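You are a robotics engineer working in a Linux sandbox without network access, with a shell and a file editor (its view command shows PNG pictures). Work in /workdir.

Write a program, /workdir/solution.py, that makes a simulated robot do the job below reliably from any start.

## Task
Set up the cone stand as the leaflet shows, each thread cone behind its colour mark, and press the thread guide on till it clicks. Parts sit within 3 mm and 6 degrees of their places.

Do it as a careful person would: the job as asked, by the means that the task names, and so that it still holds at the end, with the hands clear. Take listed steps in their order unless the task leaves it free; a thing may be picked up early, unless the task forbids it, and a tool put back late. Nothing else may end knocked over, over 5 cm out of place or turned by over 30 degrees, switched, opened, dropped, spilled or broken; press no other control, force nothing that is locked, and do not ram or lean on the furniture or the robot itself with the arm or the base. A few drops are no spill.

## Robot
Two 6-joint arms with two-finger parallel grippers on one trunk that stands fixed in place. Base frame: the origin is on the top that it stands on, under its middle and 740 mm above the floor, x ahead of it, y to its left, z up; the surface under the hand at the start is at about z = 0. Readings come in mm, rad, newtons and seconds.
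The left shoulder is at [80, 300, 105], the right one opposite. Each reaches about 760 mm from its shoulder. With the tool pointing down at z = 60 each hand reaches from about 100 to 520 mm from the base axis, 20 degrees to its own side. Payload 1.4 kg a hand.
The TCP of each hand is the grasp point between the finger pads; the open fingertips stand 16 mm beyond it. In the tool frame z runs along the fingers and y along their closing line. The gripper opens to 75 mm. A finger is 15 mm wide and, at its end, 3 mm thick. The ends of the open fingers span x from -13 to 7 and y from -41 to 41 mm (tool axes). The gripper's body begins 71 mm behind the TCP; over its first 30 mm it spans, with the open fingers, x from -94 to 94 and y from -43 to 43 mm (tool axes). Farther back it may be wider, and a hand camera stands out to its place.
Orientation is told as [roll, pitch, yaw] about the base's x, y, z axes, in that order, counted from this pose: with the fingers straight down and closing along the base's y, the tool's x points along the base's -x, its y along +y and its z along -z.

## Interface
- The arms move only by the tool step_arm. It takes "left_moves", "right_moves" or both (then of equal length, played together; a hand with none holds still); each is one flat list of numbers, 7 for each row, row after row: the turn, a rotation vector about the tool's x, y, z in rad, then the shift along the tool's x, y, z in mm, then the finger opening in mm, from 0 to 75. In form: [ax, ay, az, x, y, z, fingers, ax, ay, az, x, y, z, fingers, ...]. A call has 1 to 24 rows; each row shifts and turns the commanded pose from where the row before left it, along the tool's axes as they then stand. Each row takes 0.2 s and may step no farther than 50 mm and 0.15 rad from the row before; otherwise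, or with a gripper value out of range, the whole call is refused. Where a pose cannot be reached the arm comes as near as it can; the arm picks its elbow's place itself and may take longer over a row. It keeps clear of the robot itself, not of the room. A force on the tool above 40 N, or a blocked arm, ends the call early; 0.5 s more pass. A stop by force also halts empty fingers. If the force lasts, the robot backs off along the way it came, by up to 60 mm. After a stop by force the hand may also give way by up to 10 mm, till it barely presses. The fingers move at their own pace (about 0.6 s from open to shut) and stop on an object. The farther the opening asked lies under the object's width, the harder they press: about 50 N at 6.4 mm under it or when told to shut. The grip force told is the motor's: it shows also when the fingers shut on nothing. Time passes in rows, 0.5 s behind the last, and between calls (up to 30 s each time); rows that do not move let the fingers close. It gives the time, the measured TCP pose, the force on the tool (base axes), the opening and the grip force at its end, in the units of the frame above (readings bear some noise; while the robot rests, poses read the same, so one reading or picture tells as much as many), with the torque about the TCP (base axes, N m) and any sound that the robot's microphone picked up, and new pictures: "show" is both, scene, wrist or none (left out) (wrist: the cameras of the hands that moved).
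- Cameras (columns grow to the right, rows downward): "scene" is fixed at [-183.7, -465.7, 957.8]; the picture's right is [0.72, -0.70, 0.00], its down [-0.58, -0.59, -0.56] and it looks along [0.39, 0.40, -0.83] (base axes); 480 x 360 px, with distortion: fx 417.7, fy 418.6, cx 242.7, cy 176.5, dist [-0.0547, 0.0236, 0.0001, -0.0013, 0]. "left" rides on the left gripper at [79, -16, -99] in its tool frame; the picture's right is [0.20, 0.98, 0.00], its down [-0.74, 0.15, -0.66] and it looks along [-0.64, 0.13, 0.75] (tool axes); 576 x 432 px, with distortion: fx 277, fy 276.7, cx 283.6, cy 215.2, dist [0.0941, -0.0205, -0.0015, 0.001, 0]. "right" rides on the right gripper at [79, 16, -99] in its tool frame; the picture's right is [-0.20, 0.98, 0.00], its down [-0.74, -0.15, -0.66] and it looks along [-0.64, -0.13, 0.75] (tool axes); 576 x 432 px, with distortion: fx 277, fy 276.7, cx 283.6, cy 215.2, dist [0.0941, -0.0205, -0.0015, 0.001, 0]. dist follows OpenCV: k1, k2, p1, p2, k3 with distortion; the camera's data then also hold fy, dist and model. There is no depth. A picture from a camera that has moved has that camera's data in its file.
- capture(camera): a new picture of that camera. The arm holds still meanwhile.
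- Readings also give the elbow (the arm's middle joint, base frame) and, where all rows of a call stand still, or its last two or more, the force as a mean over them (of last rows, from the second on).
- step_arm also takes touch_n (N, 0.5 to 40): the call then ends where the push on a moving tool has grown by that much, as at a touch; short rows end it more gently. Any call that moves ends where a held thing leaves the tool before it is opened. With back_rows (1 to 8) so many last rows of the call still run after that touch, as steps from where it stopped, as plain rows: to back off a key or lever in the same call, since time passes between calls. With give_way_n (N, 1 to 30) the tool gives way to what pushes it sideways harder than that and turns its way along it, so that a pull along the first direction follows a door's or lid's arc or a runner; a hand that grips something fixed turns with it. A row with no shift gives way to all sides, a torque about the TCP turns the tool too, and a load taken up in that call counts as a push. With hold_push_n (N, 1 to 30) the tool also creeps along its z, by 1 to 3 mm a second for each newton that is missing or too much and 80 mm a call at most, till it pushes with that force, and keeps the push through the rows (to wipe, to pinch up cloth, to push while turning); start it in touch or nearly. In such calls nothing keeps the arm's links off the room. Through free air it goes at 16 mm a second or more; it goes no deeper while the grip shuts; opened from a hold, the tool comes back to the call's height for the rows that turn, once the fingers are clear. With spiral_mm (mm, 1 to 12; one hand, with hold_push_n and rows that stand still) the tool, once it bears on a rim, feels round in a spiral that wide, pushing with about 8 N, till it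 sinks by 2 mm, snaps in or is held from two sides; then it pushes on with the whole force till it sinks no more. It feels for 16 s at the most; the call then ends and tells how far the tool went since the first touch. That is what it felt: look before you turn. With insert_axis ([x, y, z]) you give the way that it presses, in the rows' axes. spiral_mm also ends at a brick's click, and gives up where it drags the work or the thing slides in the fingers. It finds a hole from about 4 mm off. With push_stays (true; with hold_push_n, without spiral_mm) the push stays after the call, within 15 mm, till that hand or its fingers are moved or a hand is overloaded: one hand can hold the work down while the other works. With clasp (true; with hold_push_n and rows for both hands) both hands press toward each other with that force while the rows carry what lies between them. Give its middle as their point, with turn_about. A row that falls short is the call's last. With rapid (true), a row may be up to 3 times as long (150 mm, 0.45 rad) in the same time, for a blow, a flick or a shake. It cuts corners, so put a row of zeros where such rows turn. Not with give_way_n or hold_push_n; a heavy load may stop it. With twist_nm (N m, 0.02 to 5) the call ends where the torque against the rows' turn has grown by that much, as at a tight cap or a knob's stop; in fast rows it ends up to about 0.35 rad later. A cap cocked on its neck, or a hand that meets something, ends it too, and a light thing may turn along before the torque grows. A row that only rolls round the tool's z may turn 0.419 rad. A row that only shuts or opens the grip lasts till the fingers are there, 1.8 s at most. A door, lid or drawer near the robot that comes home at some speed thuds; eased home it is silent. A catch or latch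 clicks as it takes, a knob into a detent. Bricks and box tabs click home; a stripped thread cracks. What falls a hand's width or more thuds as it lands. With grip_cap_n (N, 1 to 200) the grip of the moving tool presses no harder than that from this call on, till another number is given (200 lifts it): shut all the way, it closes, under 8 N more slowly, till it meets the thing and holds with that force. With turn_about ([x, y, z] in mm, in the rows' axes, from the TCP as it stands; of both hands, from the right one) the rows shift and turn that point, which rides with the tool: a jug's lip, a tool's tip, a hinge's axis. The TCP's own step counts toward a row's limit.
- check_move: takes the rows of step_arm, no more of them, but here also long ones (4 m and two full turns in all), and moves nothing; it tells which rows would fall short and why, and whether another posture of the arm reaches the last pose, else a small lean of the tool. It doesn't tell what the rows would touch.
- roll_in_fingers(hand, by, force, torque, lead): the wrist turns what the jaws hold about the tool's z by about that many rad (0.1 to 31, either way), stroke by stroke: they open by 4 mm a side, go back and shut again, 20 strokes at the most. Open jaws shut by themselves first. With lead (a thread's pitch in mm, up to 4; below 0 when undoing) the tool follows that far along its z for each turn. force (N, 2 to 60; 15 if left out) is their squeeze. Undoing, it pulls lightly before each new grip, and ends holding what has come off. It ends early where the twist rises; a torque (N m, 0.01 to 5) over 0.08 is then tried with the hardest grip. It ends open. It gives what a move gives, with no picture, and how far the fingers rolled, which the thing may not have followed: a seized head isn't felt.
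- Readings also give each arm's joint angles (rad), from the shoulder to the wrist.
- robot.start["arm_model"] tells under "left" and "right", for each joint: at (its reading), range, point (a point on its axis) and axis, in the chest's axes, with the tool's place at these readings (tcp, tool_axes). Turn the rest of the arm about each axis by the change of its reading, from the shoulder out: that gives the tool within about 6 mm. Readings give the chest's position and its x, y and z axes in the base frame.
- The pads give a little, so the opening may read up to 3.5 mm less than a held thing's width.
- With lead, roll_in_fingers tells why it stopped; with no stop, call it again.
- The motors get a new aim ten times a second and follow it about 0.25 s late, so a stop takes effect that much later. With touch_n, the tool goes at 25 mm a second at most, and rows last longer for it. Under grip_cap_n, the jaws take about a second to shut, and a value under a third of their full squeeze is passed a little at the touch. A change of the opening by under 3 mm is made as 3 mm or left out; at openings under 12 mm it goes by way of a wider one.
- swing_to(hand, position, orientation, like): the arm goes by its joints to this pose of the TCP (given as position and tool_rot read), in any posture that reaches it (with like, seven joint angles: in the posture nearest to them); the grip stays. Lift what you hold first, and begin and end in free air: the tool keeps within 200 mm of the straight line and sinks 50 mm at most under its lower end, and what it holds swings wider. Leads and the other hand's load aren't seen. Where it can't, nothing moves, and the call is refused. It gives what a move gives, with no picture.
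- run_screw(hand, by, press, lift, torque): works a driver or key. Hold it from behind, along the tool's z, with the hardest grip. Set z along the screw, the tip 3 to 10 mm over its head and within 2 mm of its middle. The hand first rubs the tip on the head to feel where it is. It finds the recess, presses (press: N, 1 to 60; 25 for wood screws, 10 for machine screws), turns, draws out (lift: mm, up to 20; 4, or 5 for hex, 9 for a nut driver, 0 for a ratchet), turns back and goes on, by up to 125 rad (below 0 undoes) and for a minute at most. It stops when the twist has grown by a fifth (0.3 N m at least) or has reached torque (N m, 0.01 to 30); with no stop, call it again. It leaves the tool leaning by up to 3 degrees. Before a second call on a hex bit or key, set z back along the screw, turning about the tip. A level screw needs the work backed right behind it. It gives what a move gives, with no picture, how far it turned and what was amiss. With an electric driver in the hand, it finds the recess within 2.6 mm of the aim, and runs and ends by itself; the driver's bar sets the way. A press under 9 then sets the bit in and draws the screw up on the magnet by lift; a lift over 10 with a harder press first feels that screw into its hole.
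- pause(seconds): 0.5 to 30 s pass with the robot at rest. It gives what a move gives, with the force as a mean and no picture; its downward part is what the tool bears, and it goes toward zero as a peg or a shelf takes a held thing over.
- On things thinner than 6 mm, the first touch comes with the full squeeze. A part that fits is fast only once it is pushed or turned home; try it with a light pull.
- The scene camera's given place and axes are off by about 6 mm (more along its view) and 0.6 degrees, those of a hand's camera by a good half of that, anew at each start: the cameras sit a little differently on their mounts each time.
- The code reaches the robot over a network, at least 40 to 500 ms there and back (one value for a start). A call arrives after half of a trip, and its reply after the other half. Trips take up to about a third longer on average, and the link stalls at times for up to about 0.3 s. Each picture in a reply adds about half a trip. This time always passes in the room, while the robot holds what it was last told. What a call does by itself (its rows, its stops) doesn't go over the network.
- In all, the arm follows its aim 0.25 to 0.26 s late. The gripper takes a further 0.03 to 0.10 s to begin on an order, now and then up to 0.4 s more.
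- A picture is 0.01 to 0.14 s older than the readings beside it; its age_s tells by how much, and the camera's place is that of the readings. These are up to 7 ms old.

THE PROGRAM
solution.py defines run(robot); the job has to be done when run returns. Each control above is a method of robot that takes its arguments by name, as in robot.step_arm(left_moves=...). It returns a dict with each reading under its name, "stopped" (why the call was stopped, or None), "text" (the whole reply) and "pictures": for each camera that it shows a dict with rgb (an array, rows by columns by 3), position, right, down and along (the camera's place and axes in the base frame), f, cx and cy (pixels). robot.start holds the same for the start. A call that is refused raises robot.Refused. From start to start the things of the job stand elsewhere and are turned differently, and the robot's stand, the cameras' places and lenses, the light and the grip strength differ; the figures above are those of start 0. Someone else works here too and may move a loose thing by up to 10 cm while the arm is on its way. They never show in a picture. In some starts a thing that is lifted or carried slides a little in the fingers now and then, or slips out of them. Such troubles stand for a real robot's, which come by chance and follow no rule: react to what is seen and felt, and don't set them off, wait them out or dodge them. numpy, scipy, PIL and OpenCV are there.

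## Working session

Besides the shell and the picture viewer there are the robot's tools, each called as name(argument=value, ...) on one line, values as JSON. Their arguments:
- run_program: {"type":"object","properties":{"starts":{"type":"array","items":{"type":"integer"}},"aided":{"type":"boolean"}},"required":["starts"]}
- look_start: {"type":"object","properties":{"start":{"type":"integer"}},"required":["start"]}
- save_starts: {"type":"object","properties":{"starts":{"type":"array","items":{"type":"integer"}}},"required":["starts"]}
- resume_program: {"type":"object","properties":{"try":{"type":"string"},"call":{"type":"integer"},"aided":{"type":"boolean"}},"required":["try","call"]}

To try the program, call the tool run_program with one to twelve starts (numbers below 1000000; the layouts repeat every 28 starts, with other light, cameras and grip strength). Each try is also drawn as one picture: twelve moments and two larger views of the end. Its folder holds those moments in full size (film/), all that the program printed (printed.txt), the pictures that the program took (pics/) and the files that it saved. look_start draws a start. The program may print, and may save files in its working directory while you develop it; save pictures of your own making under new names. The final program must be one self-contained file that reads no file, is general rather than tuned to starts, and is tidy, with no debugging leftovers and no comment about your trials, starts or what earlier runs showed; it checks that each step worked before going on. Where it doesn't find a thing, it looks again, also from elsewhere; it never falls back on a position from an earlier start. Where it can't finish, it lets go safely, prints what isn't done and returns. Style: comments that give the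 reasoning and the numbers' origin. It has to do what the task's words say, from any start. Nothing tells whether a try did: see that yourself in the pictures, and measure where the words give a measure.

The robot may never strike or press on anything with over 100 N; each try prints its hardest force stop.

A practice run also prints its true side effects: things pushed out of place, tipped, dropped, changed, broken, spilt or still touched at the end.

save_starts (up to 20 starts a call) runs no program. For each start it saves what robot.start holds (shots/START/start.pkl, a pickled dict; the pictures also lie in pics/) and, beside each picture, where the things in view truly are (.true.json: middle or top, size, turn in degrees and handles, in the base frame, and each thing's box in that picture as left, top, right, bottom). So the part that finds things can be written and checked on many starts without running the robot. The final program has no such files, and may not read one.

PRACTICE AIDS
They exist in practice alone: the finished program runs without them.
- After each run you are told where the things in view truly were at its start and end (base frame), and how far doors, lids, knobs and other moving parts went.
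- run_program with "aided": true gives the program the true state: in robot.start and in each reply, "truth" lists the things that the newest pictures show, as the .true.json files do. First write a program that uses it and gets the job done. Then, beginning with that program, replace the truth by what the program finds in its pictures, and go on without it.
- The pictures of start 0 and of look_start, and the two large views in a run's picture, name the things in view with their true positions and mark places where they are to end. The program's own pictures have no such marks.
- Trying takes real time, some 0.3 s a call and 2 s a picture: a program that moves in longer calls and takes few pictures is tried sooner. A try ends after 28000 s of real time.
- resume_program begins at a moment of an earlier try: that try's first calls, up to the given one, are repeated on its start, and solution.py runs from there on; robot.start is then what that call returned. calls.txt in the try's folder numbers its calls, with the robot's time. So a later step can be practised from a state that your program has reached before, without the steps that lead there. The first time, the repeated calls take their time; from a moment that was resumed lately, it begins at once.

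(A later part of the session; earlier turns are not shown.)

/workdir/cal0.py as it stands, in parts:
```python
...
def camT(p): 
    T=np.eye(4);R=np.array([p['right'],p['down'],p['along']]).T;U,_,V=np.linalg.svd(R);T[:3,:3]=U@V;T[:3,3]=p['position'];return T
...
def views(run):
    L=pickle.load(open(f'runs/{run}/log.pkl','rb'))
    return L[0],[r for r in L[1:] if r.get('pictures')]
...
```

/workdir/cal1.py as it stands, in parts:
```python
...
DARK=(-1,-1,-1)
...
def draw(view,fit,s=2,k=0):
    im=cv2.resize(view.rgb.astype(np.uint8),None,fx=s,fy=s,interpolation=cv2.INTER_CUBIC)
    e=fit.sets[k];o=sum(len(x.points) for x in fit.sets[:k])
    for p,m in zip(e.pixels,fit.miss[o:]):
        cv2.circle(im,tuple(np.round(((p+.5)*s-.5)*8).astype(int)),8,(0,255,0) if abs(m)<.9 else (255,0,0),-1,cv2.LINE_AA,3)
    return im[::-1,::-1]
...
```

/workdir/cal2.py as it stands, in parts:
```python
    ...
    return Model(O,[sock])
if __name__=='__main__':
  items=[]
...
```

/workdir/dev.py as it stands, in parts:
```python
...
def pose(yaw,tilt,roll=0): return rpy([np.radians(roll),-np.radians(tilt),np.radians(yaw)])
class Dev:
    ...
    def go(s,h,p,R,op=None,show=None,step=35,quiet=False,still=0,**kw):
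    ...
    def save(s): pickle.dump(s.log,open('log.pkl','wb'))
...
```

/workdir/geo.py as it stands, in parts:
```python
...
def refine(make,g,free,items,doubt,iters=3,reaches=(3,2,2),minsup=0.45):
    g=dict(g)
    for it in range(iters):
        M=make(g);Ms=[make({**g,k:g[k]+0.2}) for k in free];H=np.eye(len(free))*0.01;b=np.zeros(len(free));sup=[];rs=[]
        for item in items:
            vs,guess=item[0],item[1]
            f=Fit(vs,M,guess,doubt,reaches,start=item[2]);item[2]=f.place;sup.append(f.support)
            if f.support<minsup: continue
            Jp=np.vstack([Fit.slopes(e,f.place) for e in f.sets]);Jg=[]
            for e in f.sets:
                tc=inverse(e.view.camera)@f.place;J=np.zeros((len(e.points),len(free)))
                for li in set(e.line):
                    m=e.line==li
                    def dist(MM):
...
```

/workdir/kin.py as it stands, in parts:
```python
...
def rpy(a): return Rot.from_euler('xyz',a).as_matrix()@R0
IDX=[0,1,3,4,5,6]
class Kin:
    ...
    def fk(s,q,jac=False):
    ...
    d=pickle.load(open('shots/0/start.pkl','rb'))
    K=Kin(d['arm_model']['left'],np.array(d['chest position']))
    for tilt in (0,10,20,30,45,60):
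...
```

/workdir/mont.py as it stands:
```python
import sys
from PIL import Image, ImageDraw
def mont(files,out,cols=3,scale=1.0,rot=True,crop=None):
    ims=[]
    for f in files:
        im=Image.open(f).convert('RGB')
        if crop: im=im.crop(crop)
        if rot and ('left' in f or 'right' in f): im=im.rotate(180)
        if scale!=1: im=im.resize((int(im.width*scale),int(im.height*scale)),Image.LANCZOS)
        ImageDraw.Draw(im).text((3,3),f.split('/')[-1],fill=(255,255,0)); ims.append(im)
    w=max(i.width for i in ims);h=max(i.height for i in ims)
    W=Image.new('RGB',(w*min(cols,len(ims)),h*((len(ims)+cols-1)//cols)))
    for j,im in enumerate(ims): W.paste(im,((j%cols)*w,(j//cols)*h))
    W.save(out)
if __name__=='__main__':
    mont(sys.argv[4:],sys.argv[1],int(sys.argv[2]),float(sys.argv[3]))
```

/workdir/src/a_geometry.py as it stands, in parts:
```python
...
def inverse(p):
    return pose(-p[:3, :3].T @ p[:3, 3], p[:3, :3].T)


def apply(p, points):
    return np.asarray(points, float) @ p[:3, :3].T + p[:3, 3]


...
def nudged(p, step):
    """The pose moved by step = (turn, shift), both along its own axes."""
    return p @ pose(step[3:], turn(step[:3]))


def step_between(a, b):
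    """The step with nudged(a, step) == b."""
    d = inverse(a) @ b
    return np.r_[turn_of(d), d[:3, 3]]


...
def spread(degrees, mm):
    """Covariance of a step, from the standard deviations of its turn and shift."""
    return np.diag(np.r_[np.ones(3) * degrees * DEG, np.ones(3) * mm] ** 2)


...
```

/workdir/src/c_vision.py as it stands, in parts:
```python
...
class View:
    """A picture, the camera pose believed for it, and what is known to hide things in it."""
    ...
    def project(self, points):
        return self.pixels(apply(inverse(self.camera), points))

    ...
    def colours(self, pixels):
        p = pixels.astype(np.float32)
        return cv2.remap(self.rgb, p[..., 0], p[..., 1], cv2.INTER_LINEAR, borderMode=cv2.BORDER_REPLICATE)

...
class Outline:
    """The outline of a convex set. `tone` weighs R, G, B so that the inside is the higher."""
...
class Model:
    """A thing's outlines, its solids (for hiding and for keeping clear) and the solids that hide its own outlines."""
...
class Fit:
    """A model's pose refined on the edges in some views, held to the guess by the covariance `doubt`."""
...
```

run_program(starts=[3])

```text
start 3: the program ran to its end; ended at 155 s after 119 calls; force stops 0; side effects: none; picture: runs/006_start3/film.png
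truly, at the start (base frame, mm): cone stand base middle [285.0, -120.0, 42.0], turned -85.0 degrees; flat mast middle [412.0, 147.0, 106.0], turned -90.0 degrees; felt pad middle [261.0, 300.0, 19.0], turned -90.0 degrees; cone holder middle [334.0, 201.0, 29.0], turned 92.0 degrees; yellow thread cone middle [431.0, -419.0, 61.0], turned -102.0 degrees; felt pad middle [261.0, 224.0, 19.0], turned -90.0 degrees; cone holder middle [336.0, 148.0, 29.0], turned -90.0 degrees; green thread cone middle [316.0, -492.0, 61.0], turned -102.0 degrees; felt pad middle [260.0, 148.0, 19.0], turned -90.0 degrees; cone holder middle [441.0, 328.0, 29.0], turned 139.0 degrees; red thread cone middle [410.0, -512.0, 61.0], turned -102.0 degrees; felt pad middle [337.0, 300.0, 19.0], turned -90.0 degrees; cone holder middle [436.0, 187.0, 29.0], turned 169.0 degrees; blue thread cone middle [337.0, -398.0, 61.0], turned -102.0 degrees; thread guide middle [410.0, -69.0, 22.0], turned -88.0 degrees; thread cone board middle [373.0, -455.0, 12.0], turned -102.0 degrees
truly, at the end (base frame, mm): cone stand base middle [285.0, -120.0, 42.0], turned -85.0 degrees; flat mast middle [412.0, 147.0, 106.0], turned -90.0 degrees; felt pad middle [261.0, 300.0, 19.0], turned -90.0 degrees; cone holder middle [334.0, 201.0, 29.0], turned 92.0 degrees; yellow thread cone middle [431.0, -419.0, 61.0], turned -102.0 degrees; felt pad middle [261.0, 224.0, 19.0], turned -90.0 degrees; green thread cone middle [316.0, -492.0, 61.0], turned -102.0 degrees; felt pad middle [260.0, 148.0, 19.0], turned -90.0 degrees; cone holder middle [441.0, 328.0, 29.0], turned 139.0 degrees; red thread cone middle [410.0, -512.0, 61.0], turned -102.0 degrees; felt pad middle [337.0, 300.0, 19.0], turned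 -90.0 degrees; cone holder middle [436.0, 187.0, 29.0], turned 169.0 degrees; blue thread cone middle [337.0, -398.0, 61.0], turned -102.0 degrees; thread guide middle [410.0, -69.0, 22.0], turned -88.0 degrees; pad and holder board middle [337.0, 224.0, 17.0], turned -90.0 degrees; guide rest middle [415.0, -90.0, 14.0], turned -70.0 degrees
```

```bash
cd /workdir; R=$(ls -d runs/*_start3 | tail -1); echo $R; grep -v '^left_\|^chest' $R/out.txt | uniq | cut -c1-330; python3 mont.py v/a.png 3 1 $(ls $R/pics/*left.png | tail -7 | head -6)
```

```text
runs/006_start3
['stopped', 'text', 'taken', 'pictures']
axis 0 0.4 [ 0.5 -0.1 -0.6 -0.8 -1.2 -1.1 -1.5 -0.5 -0.9 -1.3]
axis 0 -0.4 [-0.8 -0.5 -0.1  0.3  0.3  0.8  0.7  1.2  0.6  1. ]
axis 1 0.4 [ 0.3  0.3 -0.2 -0.6 -0.7 -1.1 -1.1 -1.2 -0.9 -0.9]
axis 1 -0.4 [-0.5 -0.2  0.2  0.6  0.7  1.1  0.7  1.1  1.3  1. ]
axis 2 0.4 [-0.5 -0.8 -1.2 -1.6 -2.  -2.3 -1.5 -1.9 -2.3 -1.4]
axis 2 -0.4 [-1.  -0.6 -0.5 -0.   0.4  0.8 -0.   0.4 -0.3  0.1]
still [-0.2  0.8  0.1] [0.7, -0.9, 0.3]
still [-0.2  0.8  0. ] [-0.1, 1.1, 1.1]
still [-0.2  0.8  0. ] [-0.3, 0.0, 0.6]
press 32.5 [169.6, -119.4, 33.6] [0.3, 0.2, 0.5] [0.0, -0.003, 1.571] None
press 30.0 [169.4, -119.2, 31.3] [-0.7, 0.1, 0.0] [0.0, -0.003, 1.571] None
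press 27.5 [170.2, -119.1, 28.7] [-0.2, -0.2, 0.3] [0.0, -0.003, 1.571] None
press 25.0 [170.0, -118.3, 26.7] [-0.2, -0.3, 0.3] [0.0, -0.005, 1.572] None
press 22.5 [169.8, -118.9, 23.9] [-0.2, 0.5, 0.2] [0.0, -0.005, 1.572] None
press 20.0 [169.7, -118.8, 20.9] [0.1, 1.9, -0.5] [0.0, -0.003, 1.572] None
press 17.5 [170.0, -119.2, 19.0] [-0.5, 0.5, 1.1] [0.0, -0.005, 1.572] None
press 15.0 [169.9, -118.7, 18.9] [1.4, 0.2, 2.7] [0.0, -0.005, 1.572] None
press 12.5 [170.0, -118.4, 18.7] [0.5, 1.7, 6.0] [-0.002, -0.007, 1.573] None
press 10.0 [170.0, -118.4, 18.6] [0.5, 1.0, 7.5] [-0.002, -0.007, 1.573] None
press 7.5 [170.1, -118.5, 18.4] [0.0, 0.4, 11.0] [-0.002, -0.007, 1.573] None
press 5.0 [170.0, -118.4, 18.4] [0.1, 0.6, 12.8] [-0.002, -0.007, 1.573] None
press 2.5 [169.9, -118.4, 18.3] [0.3, 1.4, 14.1] [-0.002, -0.007, 1.573] None
press 0.0 [169.9, -118.7, 18.1] [0.6, 1.1, 17.5] [-0.002, -0.009, 1.573] None
clock: 149.8
right_position: [169.6, -119.4, 19.2]
right_tool_rot: [0.0, -0.002, 1.572]
right_force: [-0.1, 0.1, -0.4]
right_ft_torque: [0.01, 0.0, 0.03]
right_opening: 0.0
right_gripper_force: 41.2
right_joint angles: [1.117, 0.009, 0.0, 2.251, 0.88, 1.569, -0.457]
right_elbow: [70.0, -280.0, 369.0]
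right joints allow a turn about the tool's z of: [2.793, -1.571]
stopped in row 11 (right hand): the force on the tool changed by as much as was asked; the commanded pose now lies on the row's line, as far along as the tool got
after [-0.3 -0.2 -1.7]
stopped in row 11 (right hand): the force on the tool changed by as much as was asked; the commanded pose now lies on the row's line, as far along as the tool got [170.3, -120.2, 19.1] [0.6, -0.6, 0.0]
after [-0.1 -0.6 -1.4]
right hand would fall short: row 1 (row 1: the arm would meet the robot's body; short by 4.0 mm and 0.0 rad; no clear posture reaches the last pose from here; it does with the tool turned by [0.0, 0.262, 0.0] rad about the base axes)
```

View /workdir/v/a.png

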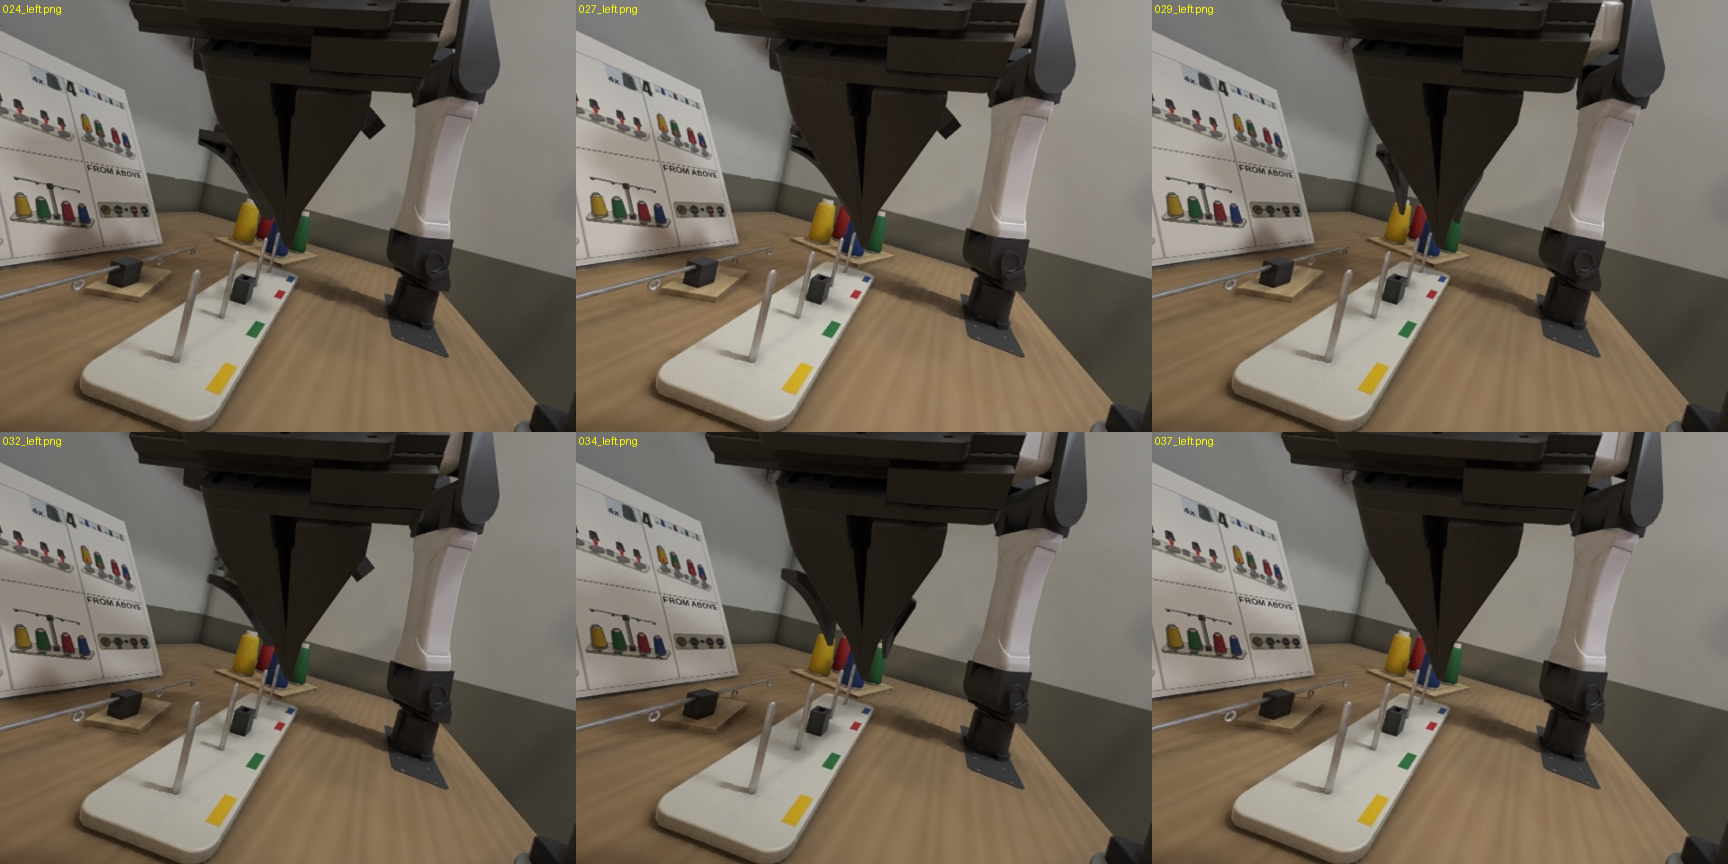

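```bash
cd /workdir; cat > solution.py <<'E'
import sys; sys.path.insert(0,'/workdir')
from dev import *
def run(robot):
    D=Dev(robot)
    def g(*a,**k): return D.go(*a,quiet=True,**k)
    for h in ('right','left'):
        sg=1 if h=='left' else -1
        g(h,D.cmd[h][0]+[0,0,45],pose(0,15)); g(h,[300,sg*300,240],pose(0,35))
    g('left',[230,160,260],pose(-70,50)); g('right',[260,-120,170],pose(0,10))
    g('left',[190,20,330],pose(-80,65))
    for yaw,op in ((0,75),(0,10),(-45,75),(45,75),(90,75),(90,10),(135,75)):
        g('right',[250,-140,110],pose(yaw,0),op=op,still=2); g('left',*D.cmd['left'],show='wrist')
    g('right',[270,-140,135],pose(0,0),op=75); g('left',[230,160,260],pose(-70,50))
    # guide close-ups
    for p,y,t in (([390,-80,110],0,0),([405,-80,90],90,0),([400,-120,100],45,15),([380,-60,130],10,30)): g('right',p,pose(y,t),show='wrist',still=1)
    g('right',[300,-250,240],pose(0,35))
    for p,y,t in (([330,-400,190],-20,20),([300,-450,170],-30,10),([370,-440,165],-60,15),([280,-340,170],-30,30),([250,-370,130],-20,40)): g('right',p,pose(y,t),show='wrist',still=1)
    g('right',[250,-400,240],pose(-20,35))
    g('left',[230,250,200],pose(0,25))
    for p,y,t in (([260,240,110],0,0),([255,224,70],0,0),([255,224,70],-45,0),([320,210,95],0,0),([320,210,95],-30,20),([330,230,100],-60,0),([290,200,110],-25,45),([330,190,230],-25,35),([370,160,245],-20,30),([300,300,200],0,25),([420,320,90],0,5)): g('left',p,pose(y,t),show='wrist',still=1)
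    D.save()
E
```

```text
(no output)
```

run_program(starts=[3], aided=true)

```text
start 3: the program ran to its end; ended at 96 s after 46 calls; force stops 0; side effects: none; picture: runs/007_start3/film.png
truly, at the start (base frame, mm): cone stand base middle [285.0, -120.0, 42.0], turned -85.0 degrees; flat mast middle [412.0, 147.0, 106.0], turned -90.0 degrees; felt pad middle [261.0, 300.0, 19.0], turned -90.0 degrees; cone holder middle [334.0, 201.0, 29.0], turned 92.0 degrees; yellow thread cone middle [431.0, -419.0, 61.0], turned -102.0 degrees; felt pad middle [261.0, 224.0, 19.0], turned -90.0 degrees; cone holder middle [336.0, 148.0, 29.0], turned -90.0 degrees; green thread cone middle [316.0, -492.0, 61.0], turned -102.0 degrees; felt pad middle [260.0, 148.0, 19.0], turned -90.0 degrees; cone holder middle [441.0, 328.0, 29.0], turned 139.0 degrees; red thread cone middle [410.0, -512.0, 61.0], turned -102.0 degrees; felt pad middle [337.0, 300.0, 19.0], turned -90.0 degrees; cone holder middle [436.0, 187.0, 29.0], turned 169.0 degrees; blue thread cone middle [337.0, -398.0, 61.0], turned -102.0 degrees; thread guide middle [410.0, -69.0, 22.0], turned -88.0 degrees; thread cone board middle [373.0, -455.0, 12.0], turned -102.0 degrees
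truly, at the end (base frame, mm): cone stand base middle [285.0, -120.0, 42.0], turned -85.0 degrees; flat mast middle [412.0, 147.0, 106.0], turned -89.0 degrees; felt pad middle [261.0, 300.0, 19.0], turned -90.0 degrees; cone holder middle [334.0, 201.0, 29.0], turned 92.0 degrees; yellow thread cone middle [431.0, -419.0, 61.0], turned -102.0 degrees; felt pad middle [261.0, 224.0, 19.0], turned -90.0 degrees; cone holder middle [336.0, 148.0, 29.0], turned -90.0 degrees; green thread cone middle [316.0, -492.0, 61.0], turned -102.0 degrees; felt pad middle [260.0, 148.0, 19.0], turned -90.0 degrees; cone holder middle [441.0, 328.0, 29.0], turned 139.0 degrees; red thread cone middle [410.0, -512.0, 61.0], turned -102.0 degrees; felt pad middle [337.0, 300.0, 19.0], turned -90.0 degrees; cone holder middle [436.0, 187.0, 29.0], turned 169.0 degrees; blue thread cone middle [337.0, -398.0, 61.0], turned -102.0 degrees; thread guide middle [410.0, -69.0, 22.0], turned -88.0 degrees; pad and holder board middle [337.0, 224.0, 17.0], turned -90.0 degrees
```

```bash
cd /workdir; R=$(ls -d runs/*_start3 | tail -1); echo $R; python3 mont.py v/a.png 3 1 $(ls $R/pics/*left.png | sed -n '2p;3p;4p;6p;7p;8p')
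```

```text
runs/007_start3
```

View /workdir/v/a.png

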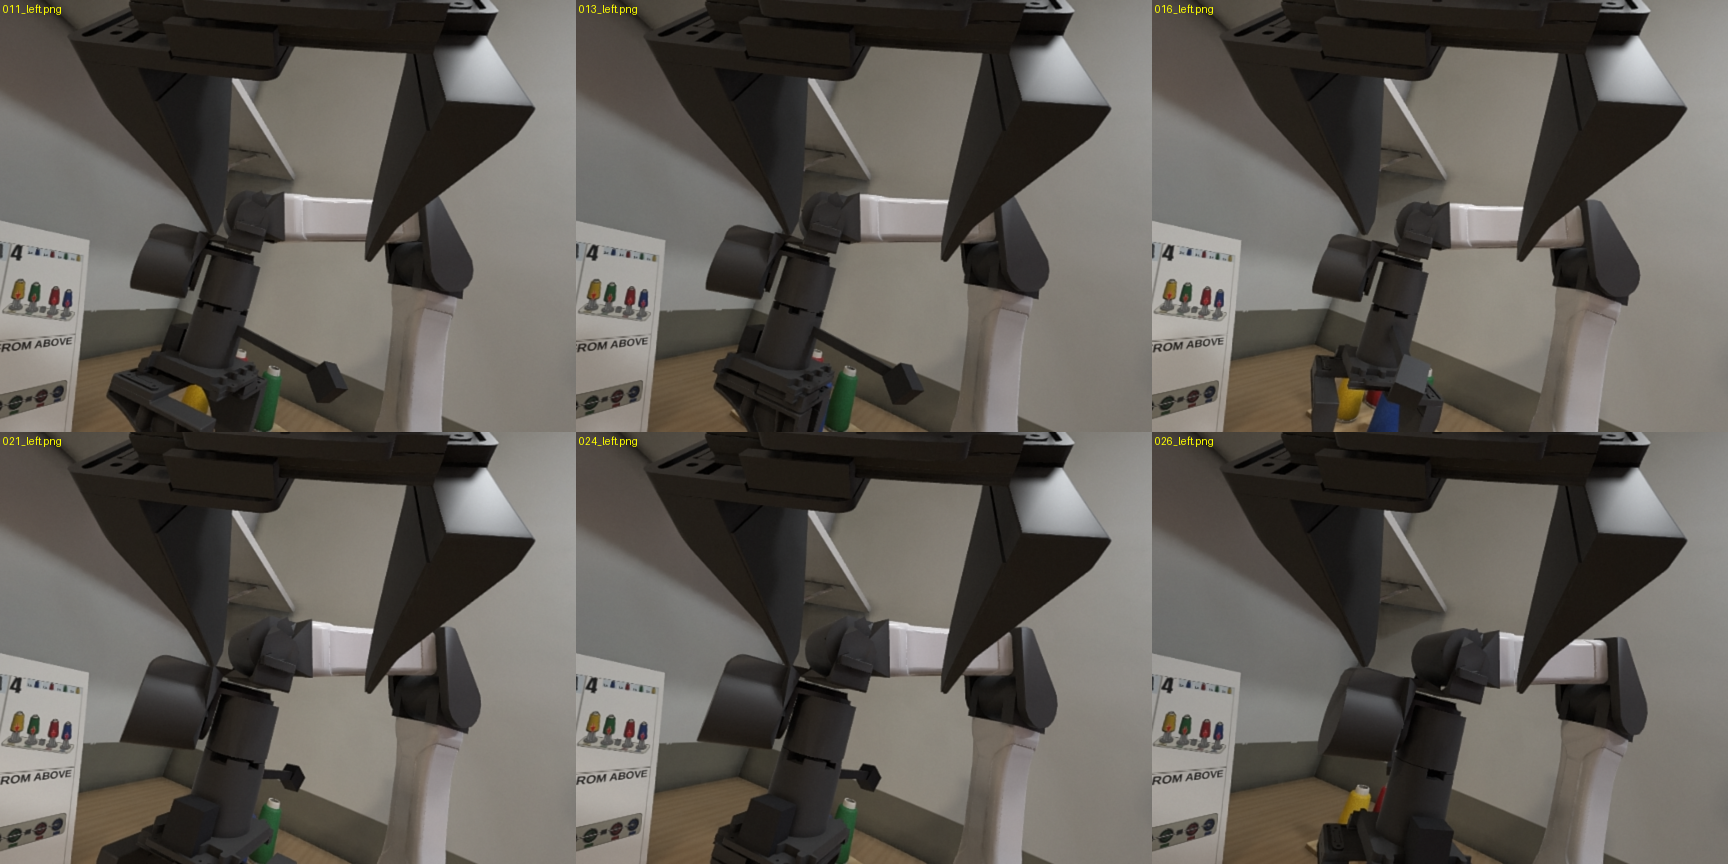

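```bash
cd /workdir; cat > solution.py <<'E'
import sys; sys.path.insert(0,'/workdir')
from dev import *
def run(robot):
    D=Dev(robot)
    def g(*a,**k): return D.go(*a,quiet=True,**k)
    for h in ('right','left'):
        sg=1 if h=='left' else -1
        g(h,D.cmd[h][0]+[0,0,45],pose(0,15)); g(h,[300,sg*300,240],pose(0,35))
    g('left',[230,160,260],pose(-70,50)); g('right',[260,-120,170],pose(0,10))
    g('left',[245,-10,200],pose(-90,50))
    for yaw,op in ((0,75),(0,10),(-45,75),(90,75),(90,10),(135,75)):
        g('right',[250,-150,120],pose(yaw,0),op=op,still=2); g('left',*D.cmd['left'],show='wrist')
    D.save()
E
```

```text
(no output)
```

run_program(starts=[3], aided=true)

```text
start 3: the program ran to its end; ended at 34 s after 19 calls; force stops 0; side effects: none; picture: runs/008_start3/film.png
truly, at the start (base frame, mm): cone stand base middle [285.0, -120.0, 42.0], turned -85.0 degrees; flat mast middle [412.0, 147.0, 106.0], turned -90.0 degrees; felt pad middle [261.0, 300.0, 19.0], turned -90.0 degrees; cone holder middle [334.0, 201.0, 29.0], turned 92.0 degrees; yellow thread cone middle [431.0, -419.0, 61.0], turned -102.0 degrees; felt pad middle [261.0, 224.0, 19.0], turned -90.0 degrees; cone holder middle [336.0, 148.0, 29.0], turned -90.0 degrees; green thread cone middle [316.0, -492.0, 61.0], turned -102.0 degrees; felt pad middle [260.0, 148.0, 19.0], turned -90.0 degrees; cone holder middle [441.0, 328.0, 29.0], turned 139.0 degrees; red thread cone middle [410.0, -512.0, 61.0], turned -102.0 degrees; felt pad middle [337.0, 300.0, 19.0], turned -90.0 degrees; cone holder middle [436.0, 187.0, 29.0], turned 169.0 degrees; blue thread cone middle [337.0, -398.0, 61.0], turned -102.0 degrees; thread guide middle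 [410.0, -69.0, 22.0], turned -88.0 degrees; thread cone board middle [373.0, -455.0, 12.0], turned -102.0 degrees
truly, at the end (base frame, mm): cone stand base middle [285.0, -120.0, 42.0], turned -85.0 degrees; flat mast middle [412.0, 147.0, 106.0], turned -90.0 degrees; felt pad middle [261.0, 300.0, 19.0], turned -90.0 degrees; cone holder middle [334.0, 201.0, 29.0], turned 92.0 degrees; yellow thread cone middle [431.0, -419.0, 61.0], turned -102.0 degrees; felt pad middle [261.0, 224.0, 19.0], turned -90.0 degrees; cone holder middle [336.0, 148.0, 29.0], turned -90.0 degrees; green thread cone middle [316.0, -492.0, 61.0], turned -102.0 degrees; felt pad middle [260.0, 148.0, 19.0], turned -90.0 degrees; red thread cone middle [410.0, -512.0, 61.0], turned -102.0 degrees; felt pad middle [337.0, 300.0, 19.0], turned -90.0 degrees; cone holder middle [436.0, 187.0, 29.0], turned 169.0 degrees; blue thread cone middle [337.0, -398.0, 61.0], turned -102.0 degrees; thread guide middle [410.0, -69.0, 22.0], turned -88.0 degrees; guide rest middle [415.0, -90.0, 14.0], turned -70.0 degrees; pad and holder board middle [337.0, 224.0, 17.0], turned -90.0 degrees
```

```bash
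cd /workdir; cat > hand0.py <<'E'
from cal2 import *
from kin import Kin,rpy,IDX
import glob
run=sorted(glob.glob('runs/*_start3'))[-1][5:]
st,V=views(run)
CAL={'right':(np.array([-1.25,0.59,0.3,1.4,-1.31,2.57]),[-0.2,-0.28,-0.12,-0.65,0.41,3.98]),'left':(np.array([-1.79,-0.32,1.14,1.32,-2.27,4.09]),[-0.25,0.13,0.06,0.11,-5.6,-1.97])}
K={h:Kin(st['arm_model'][h],np.array(st['chest position'])) for h in CAL}
def fix(r,h):
    q=np.array(r[h+'_joint angles'])[IDX];return pose(*K[h].fk(q+CAL[h][0]*DEG))@inverse(pose(*K[h].fk(q)))
def tool(r,h): return fix(r,h)@pose(r[h+'_position'],rpy(r[h+'_tool_rot']))
def view(r,h): return View(r['pictures'][h],fix(r,h)@nudged(camT(r['pictures'][h]),np.array(CAL[h][1])*([DEG]*3+[1]*3)))
def plane(v,T,ax,off,xr,s=3):
    a,b=np.meshgrid(np.arange(*xr,1/s),np.arange(-135,30,1/s));X=np.zeros(a.shape+(3,));X[...,ax]=a;X[...,1-ax]=off;X[...,2]=b
    im=(255*(v.colours(v.project(apply(T,X)))/255)**.55).astype(np.uint8)
    for x in range(-100,101,20):
        if xr[0]<x<xr[1]: cv2.line(im,((x-xr[0])*s,0),((x-xr[0])*s,999),(255,0,0) if x==0 else (0,150,255),1);cv2.putText(im,str(x),((x-xr[0])*s,12),0,.4,(255,255,0))
    for z in range(-120,21,20): cv2.line(im,(0,(z+135)*s),(999,(z+135)*s),(255,0,0) if z==0 else (0,150,255),1);cv2.putText(im,str(z),(0,(z+135)*s),0,.4,(255,255,0))
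    return im
if __name__=='__main__':
    o=[plane(view(V[0],'left'),tool(V[0],'right'),0,39,(-110,110)),plane(view(V[1],'left'),tool(V[1],'right'),0,6,(-110,110)),plane(view(V[3],'left'),tool(V[3],'right'),1,-5,(-110,110)),plane(view(V[3],'left'),tool(V[3],'right'),1,-60,(-110,110))]
    cv2.imwrite('v/a.png',np.vstack([np.hstack(o[:2]),np.hstack(o[2:])])[...,::-1])
E
python3 hand0.py
```

```text
(no output)
```

View /workdir/v/a.png

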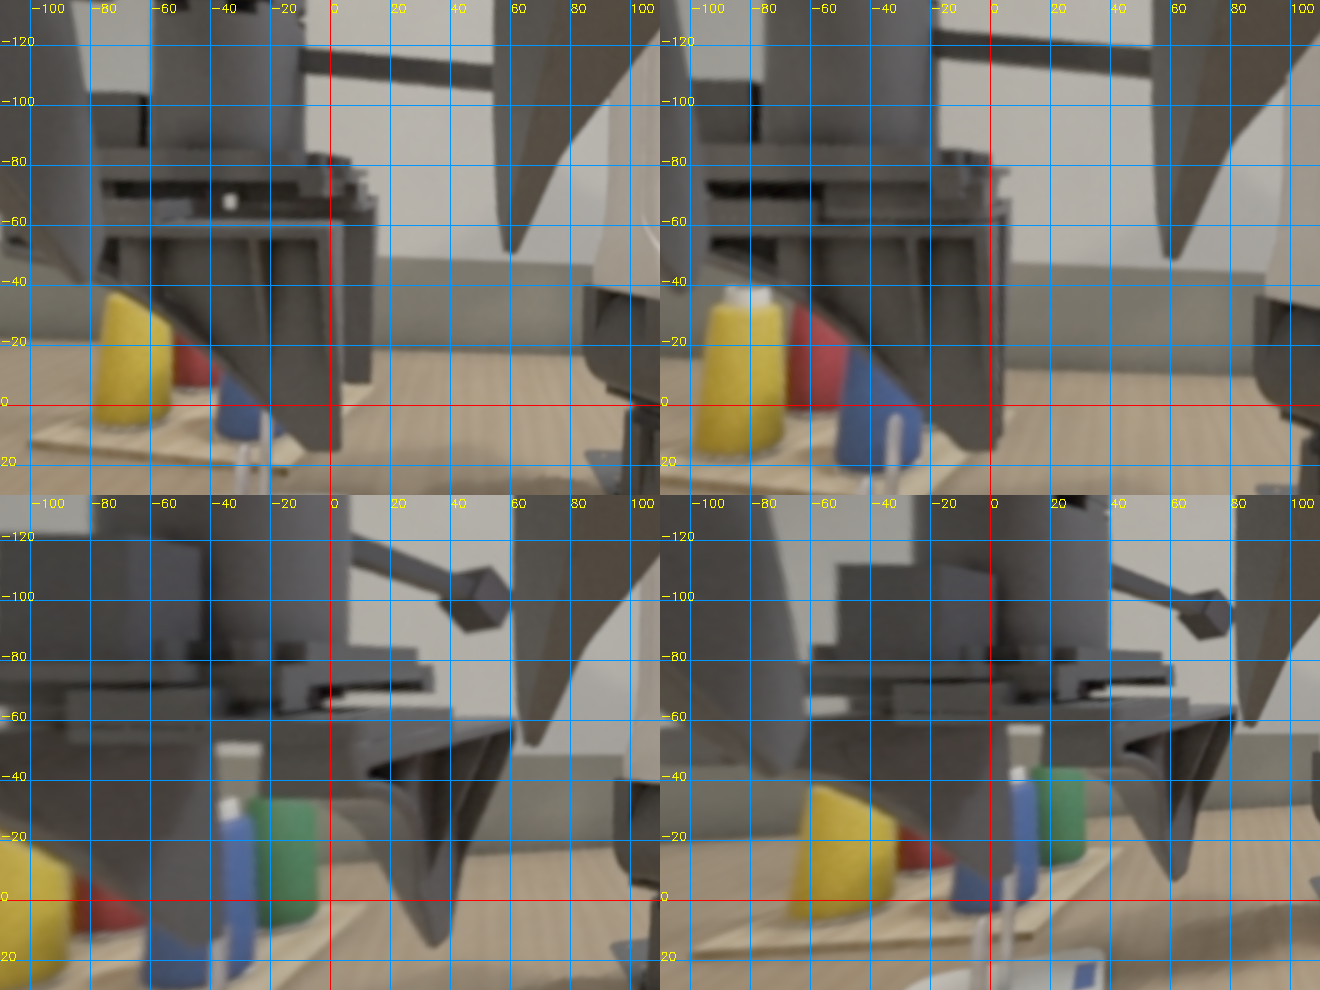

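```bash
cd /workdir; python3 - <<'E'
from PIL import Image
import glob,numpy as np
fs=sorted(glob.glob('runs/006_start3/pics/*right.png'))
def c(f,box,s,g=.55):
    im=Image.open(f).rotate(180).crop(box); im=im.resize((int(im.width*s),int(im.height*s)),Image.BICUBIC)
    return Image.fromarray((255*(np.array(im)/255)**g).astype(np.uint8))
W=Image.new('RGB',(1500,700))
W.paste(c(fs[1],(30,30,530,290),2),(0,0)); W.paste(c(fs[4],(220,150,370,290),3.3),(1000,0))
W.crop((0,0,1500,520)).save('v/a.png')
E
R=runs/007_start3; python3 mont.py v/b.png 3 1 $(ls $R/pics/*right.png | sed -n '2p;3p;6p;10p') $(ls $R/pics/*left.png | sed -n '10p;12p;15p;16p;17p')
```

```text
(no output)
```

View /workdir/v/a.png

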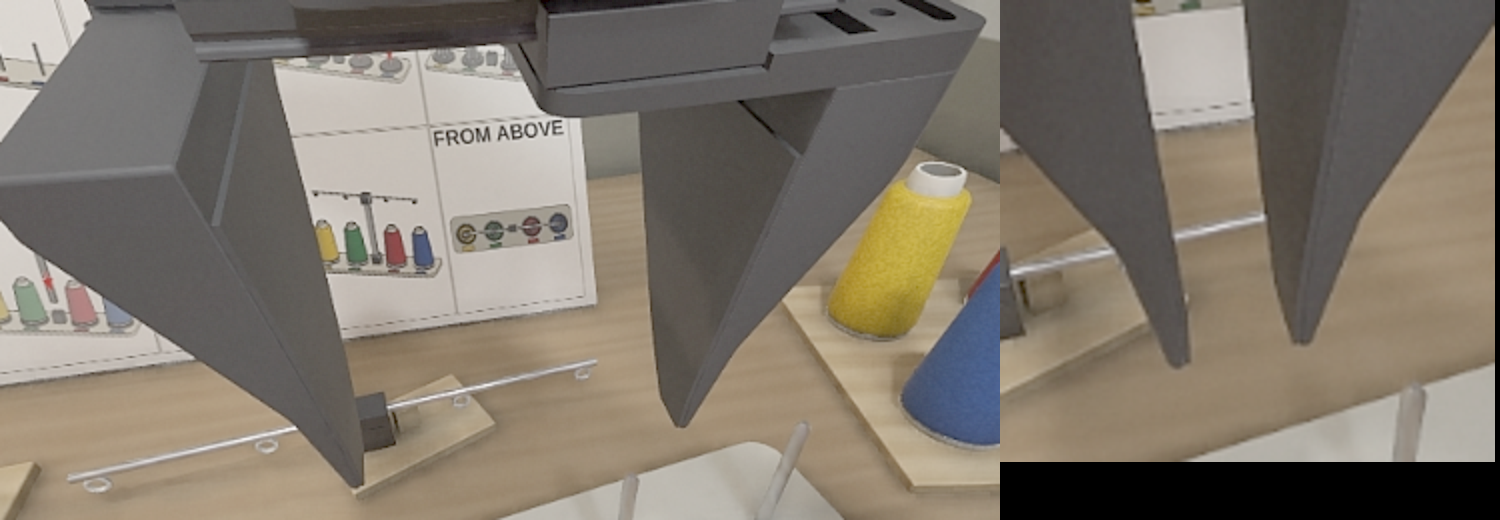

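View /workdir/v/b.png

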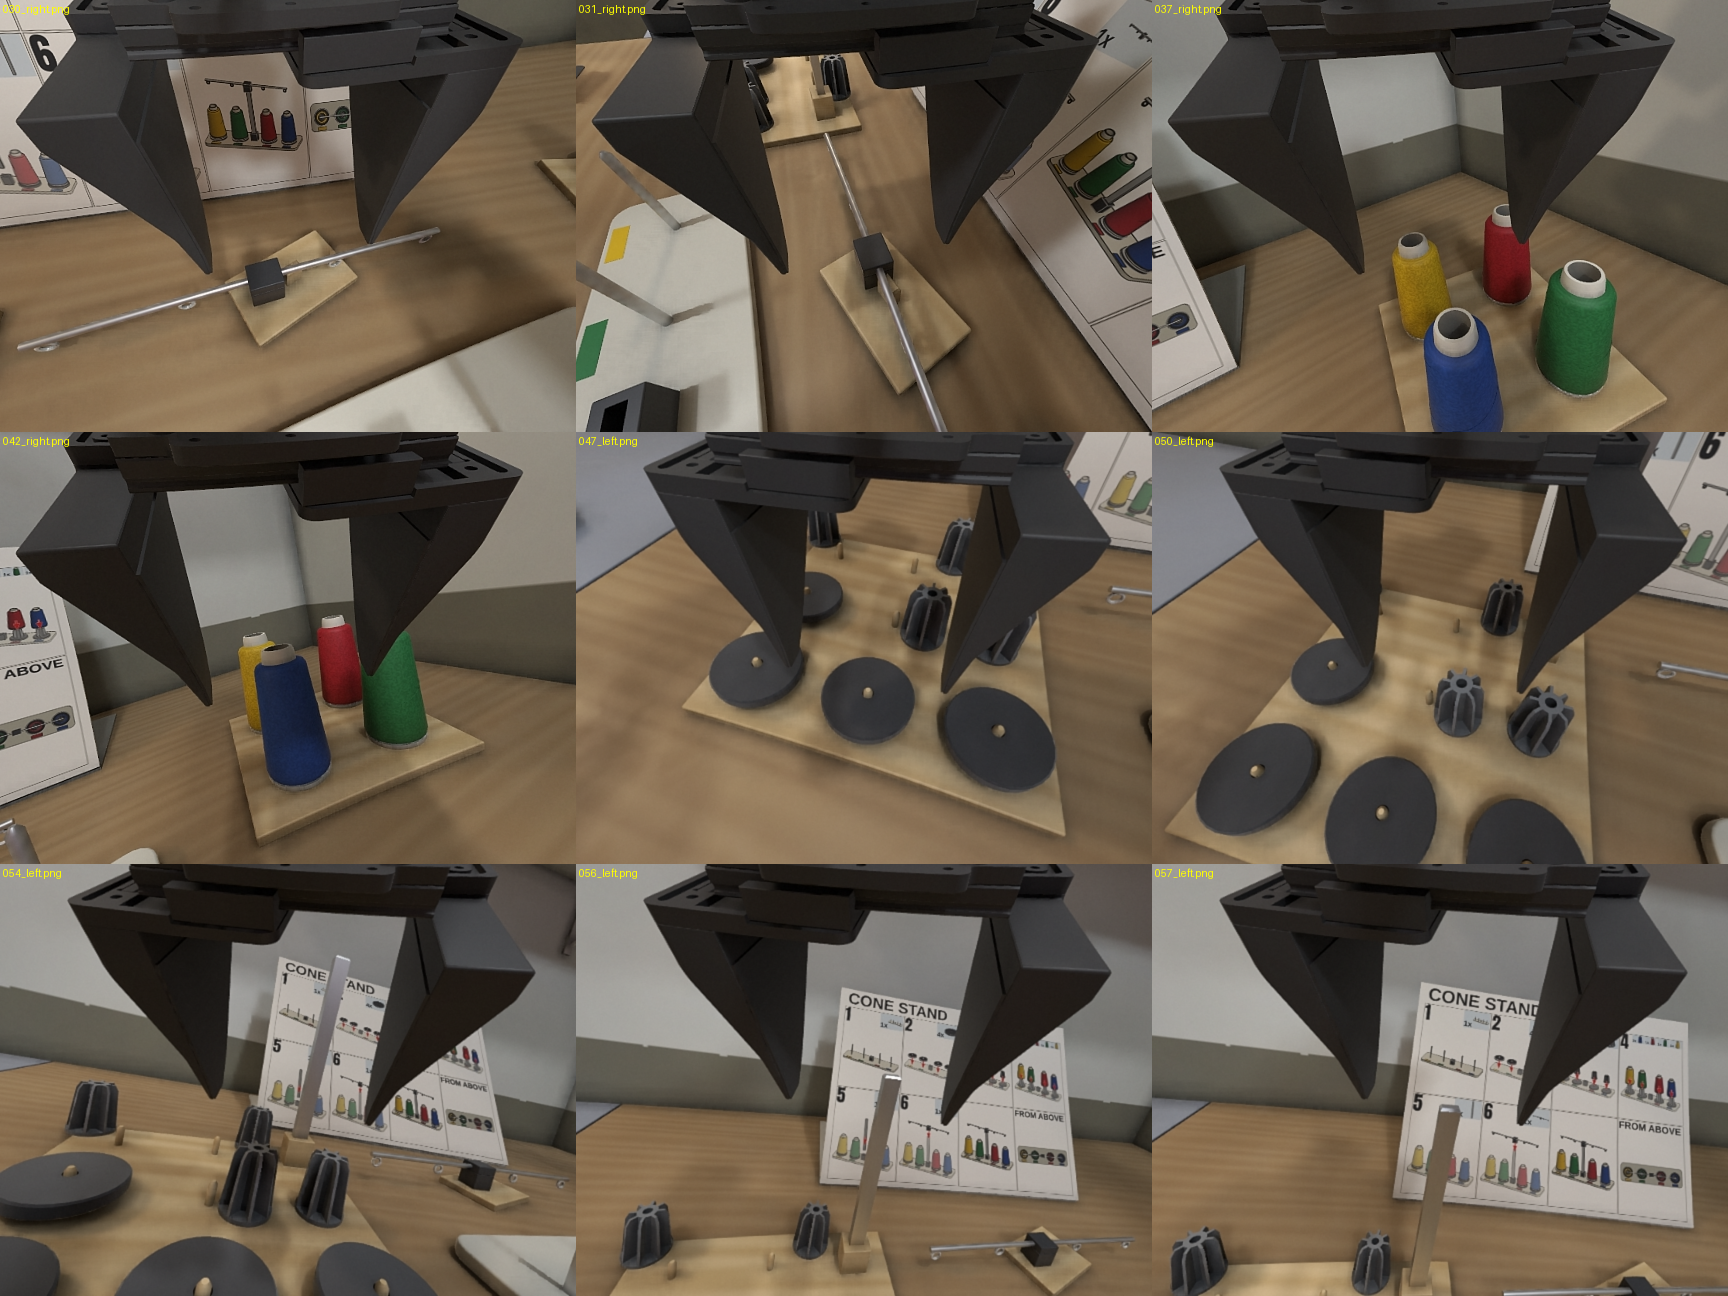

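```bash
cd /workdir; sed -i 's/M=make(g);Ms=\[make({\*\*g,k:g\[k\]+0.2}) for k in free\];H=/cache={};H=/; s/            vs,guess=item\[0\],item\[1\]/            vs,guess=item[0],item[1];ex=tuple(item[3:])\n            if ex not in cache: cache[ex]=make(g,*ex),[make({**g,k:g[k]+0.2},*ex) for k in free]\n            M,Ms=cache[ex]/' geo.py
cat > hand1.py <<'E'
from cal1 import *
from kin import rpy
import glob
exec(open('geo.py').read())
G=dict(xf=6,xb=-7,zt=16,t0=2.5,t1=8,z1=-9,xs1=-32,t2=22,xs2=-65,xf2=6,xf1=6,xb0=-14,zb0=9,i1=0,i2=0,xi=5)
def fing(g,op):
    O=[];S=[]
    for s in(1,-1):
        z1=g['z1'];zt=g['zt']
        mid=[(g['xf1'],g['t1'],z1),(g['xf1'],0,z1),(g['xs1'],g['i1'],z1)]
        A=np.array([(g['xf'],0,zt),(g['xf'],g['t0'],zt),(g['xb'],0,zt),(g['xb'],g['t0'],zt)]+mid)
        B=np.array(mid+[(g['xf2'],g['t2'],-40),(g['xf2'],0,-40),(g['xs2'],g['i2'],-40)])
        for P,k in((A,lambda p,e:p[:,2]>z1+.7),(B,lambda p,e:(p[:,2]<z1-.7)&(p[:,2]>-38))):
            P=(P+(0,op/2,0))*(1,s,1);O.append(Outline(P,DARK,keep=k));S.append(P)
    return Model(O,S)
if __name__=='__main__':
    items=[]
    def add(r,h):
        p=r['pictures'][h];tool=pose(r[h+'_position'],rpy(r[h+'_tool_rot']));items.append([[View(p,inverse(tool)@camT(p))],np.eye(4),np.eye(4),round(r[h+'_opening']*2)/2])
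    for s in range(28):
        d=pickle.load(open(f'shots/{s}/start.pkl','rb'));add(d,'left');add(d,'right')
    n=len(items)
    for r in views('006_start3')[1][:8]: add(r,r['hand'])
    for r in views('004_start0')[1][7:9]: add(r,r['hand'])
    D=spread(.4,3.6)
    for it in items: it[2]=Fit(it[0],fing(G,it[3]),it[1],D,(14,10,7,5,3)).place
    free=['xf','xb','t0','t1','z1','xs1','t2','xs2','xf1','xf2','zt']
    g=refine(fing,G,free,items,D,4,(6,4,3),0.2);g=refine(fing,g,free,items,D,4,(4,3,2),0.5)
    ims=[];E=[]
    for it in items:
        f=Fit(it[0],fing(g,it[3]),it[1],D,(14,10,7,5,3,2,2));E.append(np.r_[step_between(np.eye(4),f.place)*([57.3]*3+[1]*3),f.support]);ims.append(draw(it[0][0],f,2)[100:560,150:950])
    E=np.array(E);np.set_printoptions(suppress=True,precision=2,linewidth=150);print(E[:n:2].mean(0),E[1:n:2].mean(0),E[:n].std(0),np.sort(E[:n,6])[:8]);print(E[n:]);print(E[6:8])
    cv2.imwrite('v/a.png',np.hstack([ims[0],ims[n+5]])[...,::-1])
E
time python3 hand1.py
```

```text
Traceback (most recent call last):
  File "/workdir/hand1.py", line 24, in <module>
    for r in views('004_start0')[1][7:9]: add(r,r['hand'])
                                                ~^^^^^^^^
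KeyError: 'hand'

real	0m0.602s
user	0m0.622s
sys	0m0.175s
```

View /workdir/v/a.png

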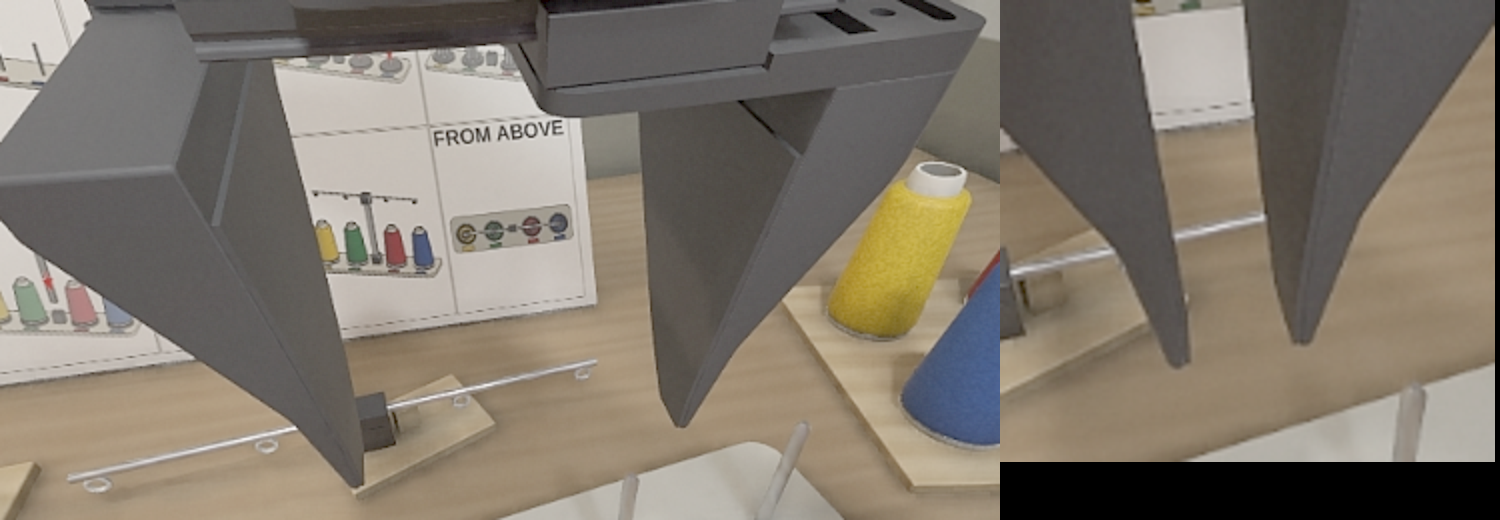

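```bash
cd /workdir; sed -i "s/for r in views('004_start0')\[1\]\[7:9\]: add(r,r\['hand'\])/for r in views('004_start0')[1][7:9]: add(r,'right')/" hand1.py; time python3 hand1.py && python3 -c "
from PIL import Image; im=Image.open('v/a.png'); im.resize((im.width*3//4,im.height*3//4),Image.LANCZOS).save('v/a.png')"
```

```text
support 0.71 mad 0.11 xf=7.58 xb=-4.57 t0=2.70 t1=7.27 z1=-10.62 xs1=-26.09 t2=19.38 xs2=-62.63 xf1=8.10 xf2=8.31 zt=16.89
support 0.72 mad 0.09 xf=7.38 xb=-4.51 t0=2.72 t1=7.23 z1=-11.18 xs1=-26.10 t2=19.14 xs2=-60.69 xf1=8.01 xf2=8.17 zt=16.59
[ 0.01  0.02 -0.01 -1.01  0.15 -0.77  0.72] [ 0.06 -0.01 -0.03 -1.68  0.6  -0.02  0.7 ] [0.17 0.13 0.1  3.29 2.21 2.89 0.05] [0.53 0.58 0.58 0.6  0.61 0.64 0.65 0.67]
[[-0.01  0.21 -0.05 -4.9   1.5  -2.36  0.56]
 [ 0.27  0.05 -0.24  0.75  1.09 -2.61  0.69]
 [-0.14  0.09  0.   -5.1   1.61 -2.07  0.5 ]
 [ 0.27 -0.03 -0.12  0.77  1.03 -2.64  0.71]
 [ 0.01  0.11 -0.07 -4.6   1.31 -3.33  0.67]
 [ 0.26 -0.04 -0.08  0.89  1.19 -2.59  0.72]
 [-0.1  -0.01 -0.18 -3.69  0.66 -4.04  0.69]
 [ 0.28 -0.07  0.05  1.39  1.36 -3.47  0.73]
 [ 0.    0.03  0.05 -2.92 -1.08  0.35  0.7 ]
 [ 0.06 -0.14  0.11 -1.96 -0.94 -1.26  0.74]]
[[ 0.08  0.22 -0.03 -4.2   1.24 -2.53  0.75]
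 [ 0.25  0.09 -0.22  0.41  1.43 -2.91  0.61]]
real	0m9.916s
user	0m9.692s
sys	0m0.412s
```

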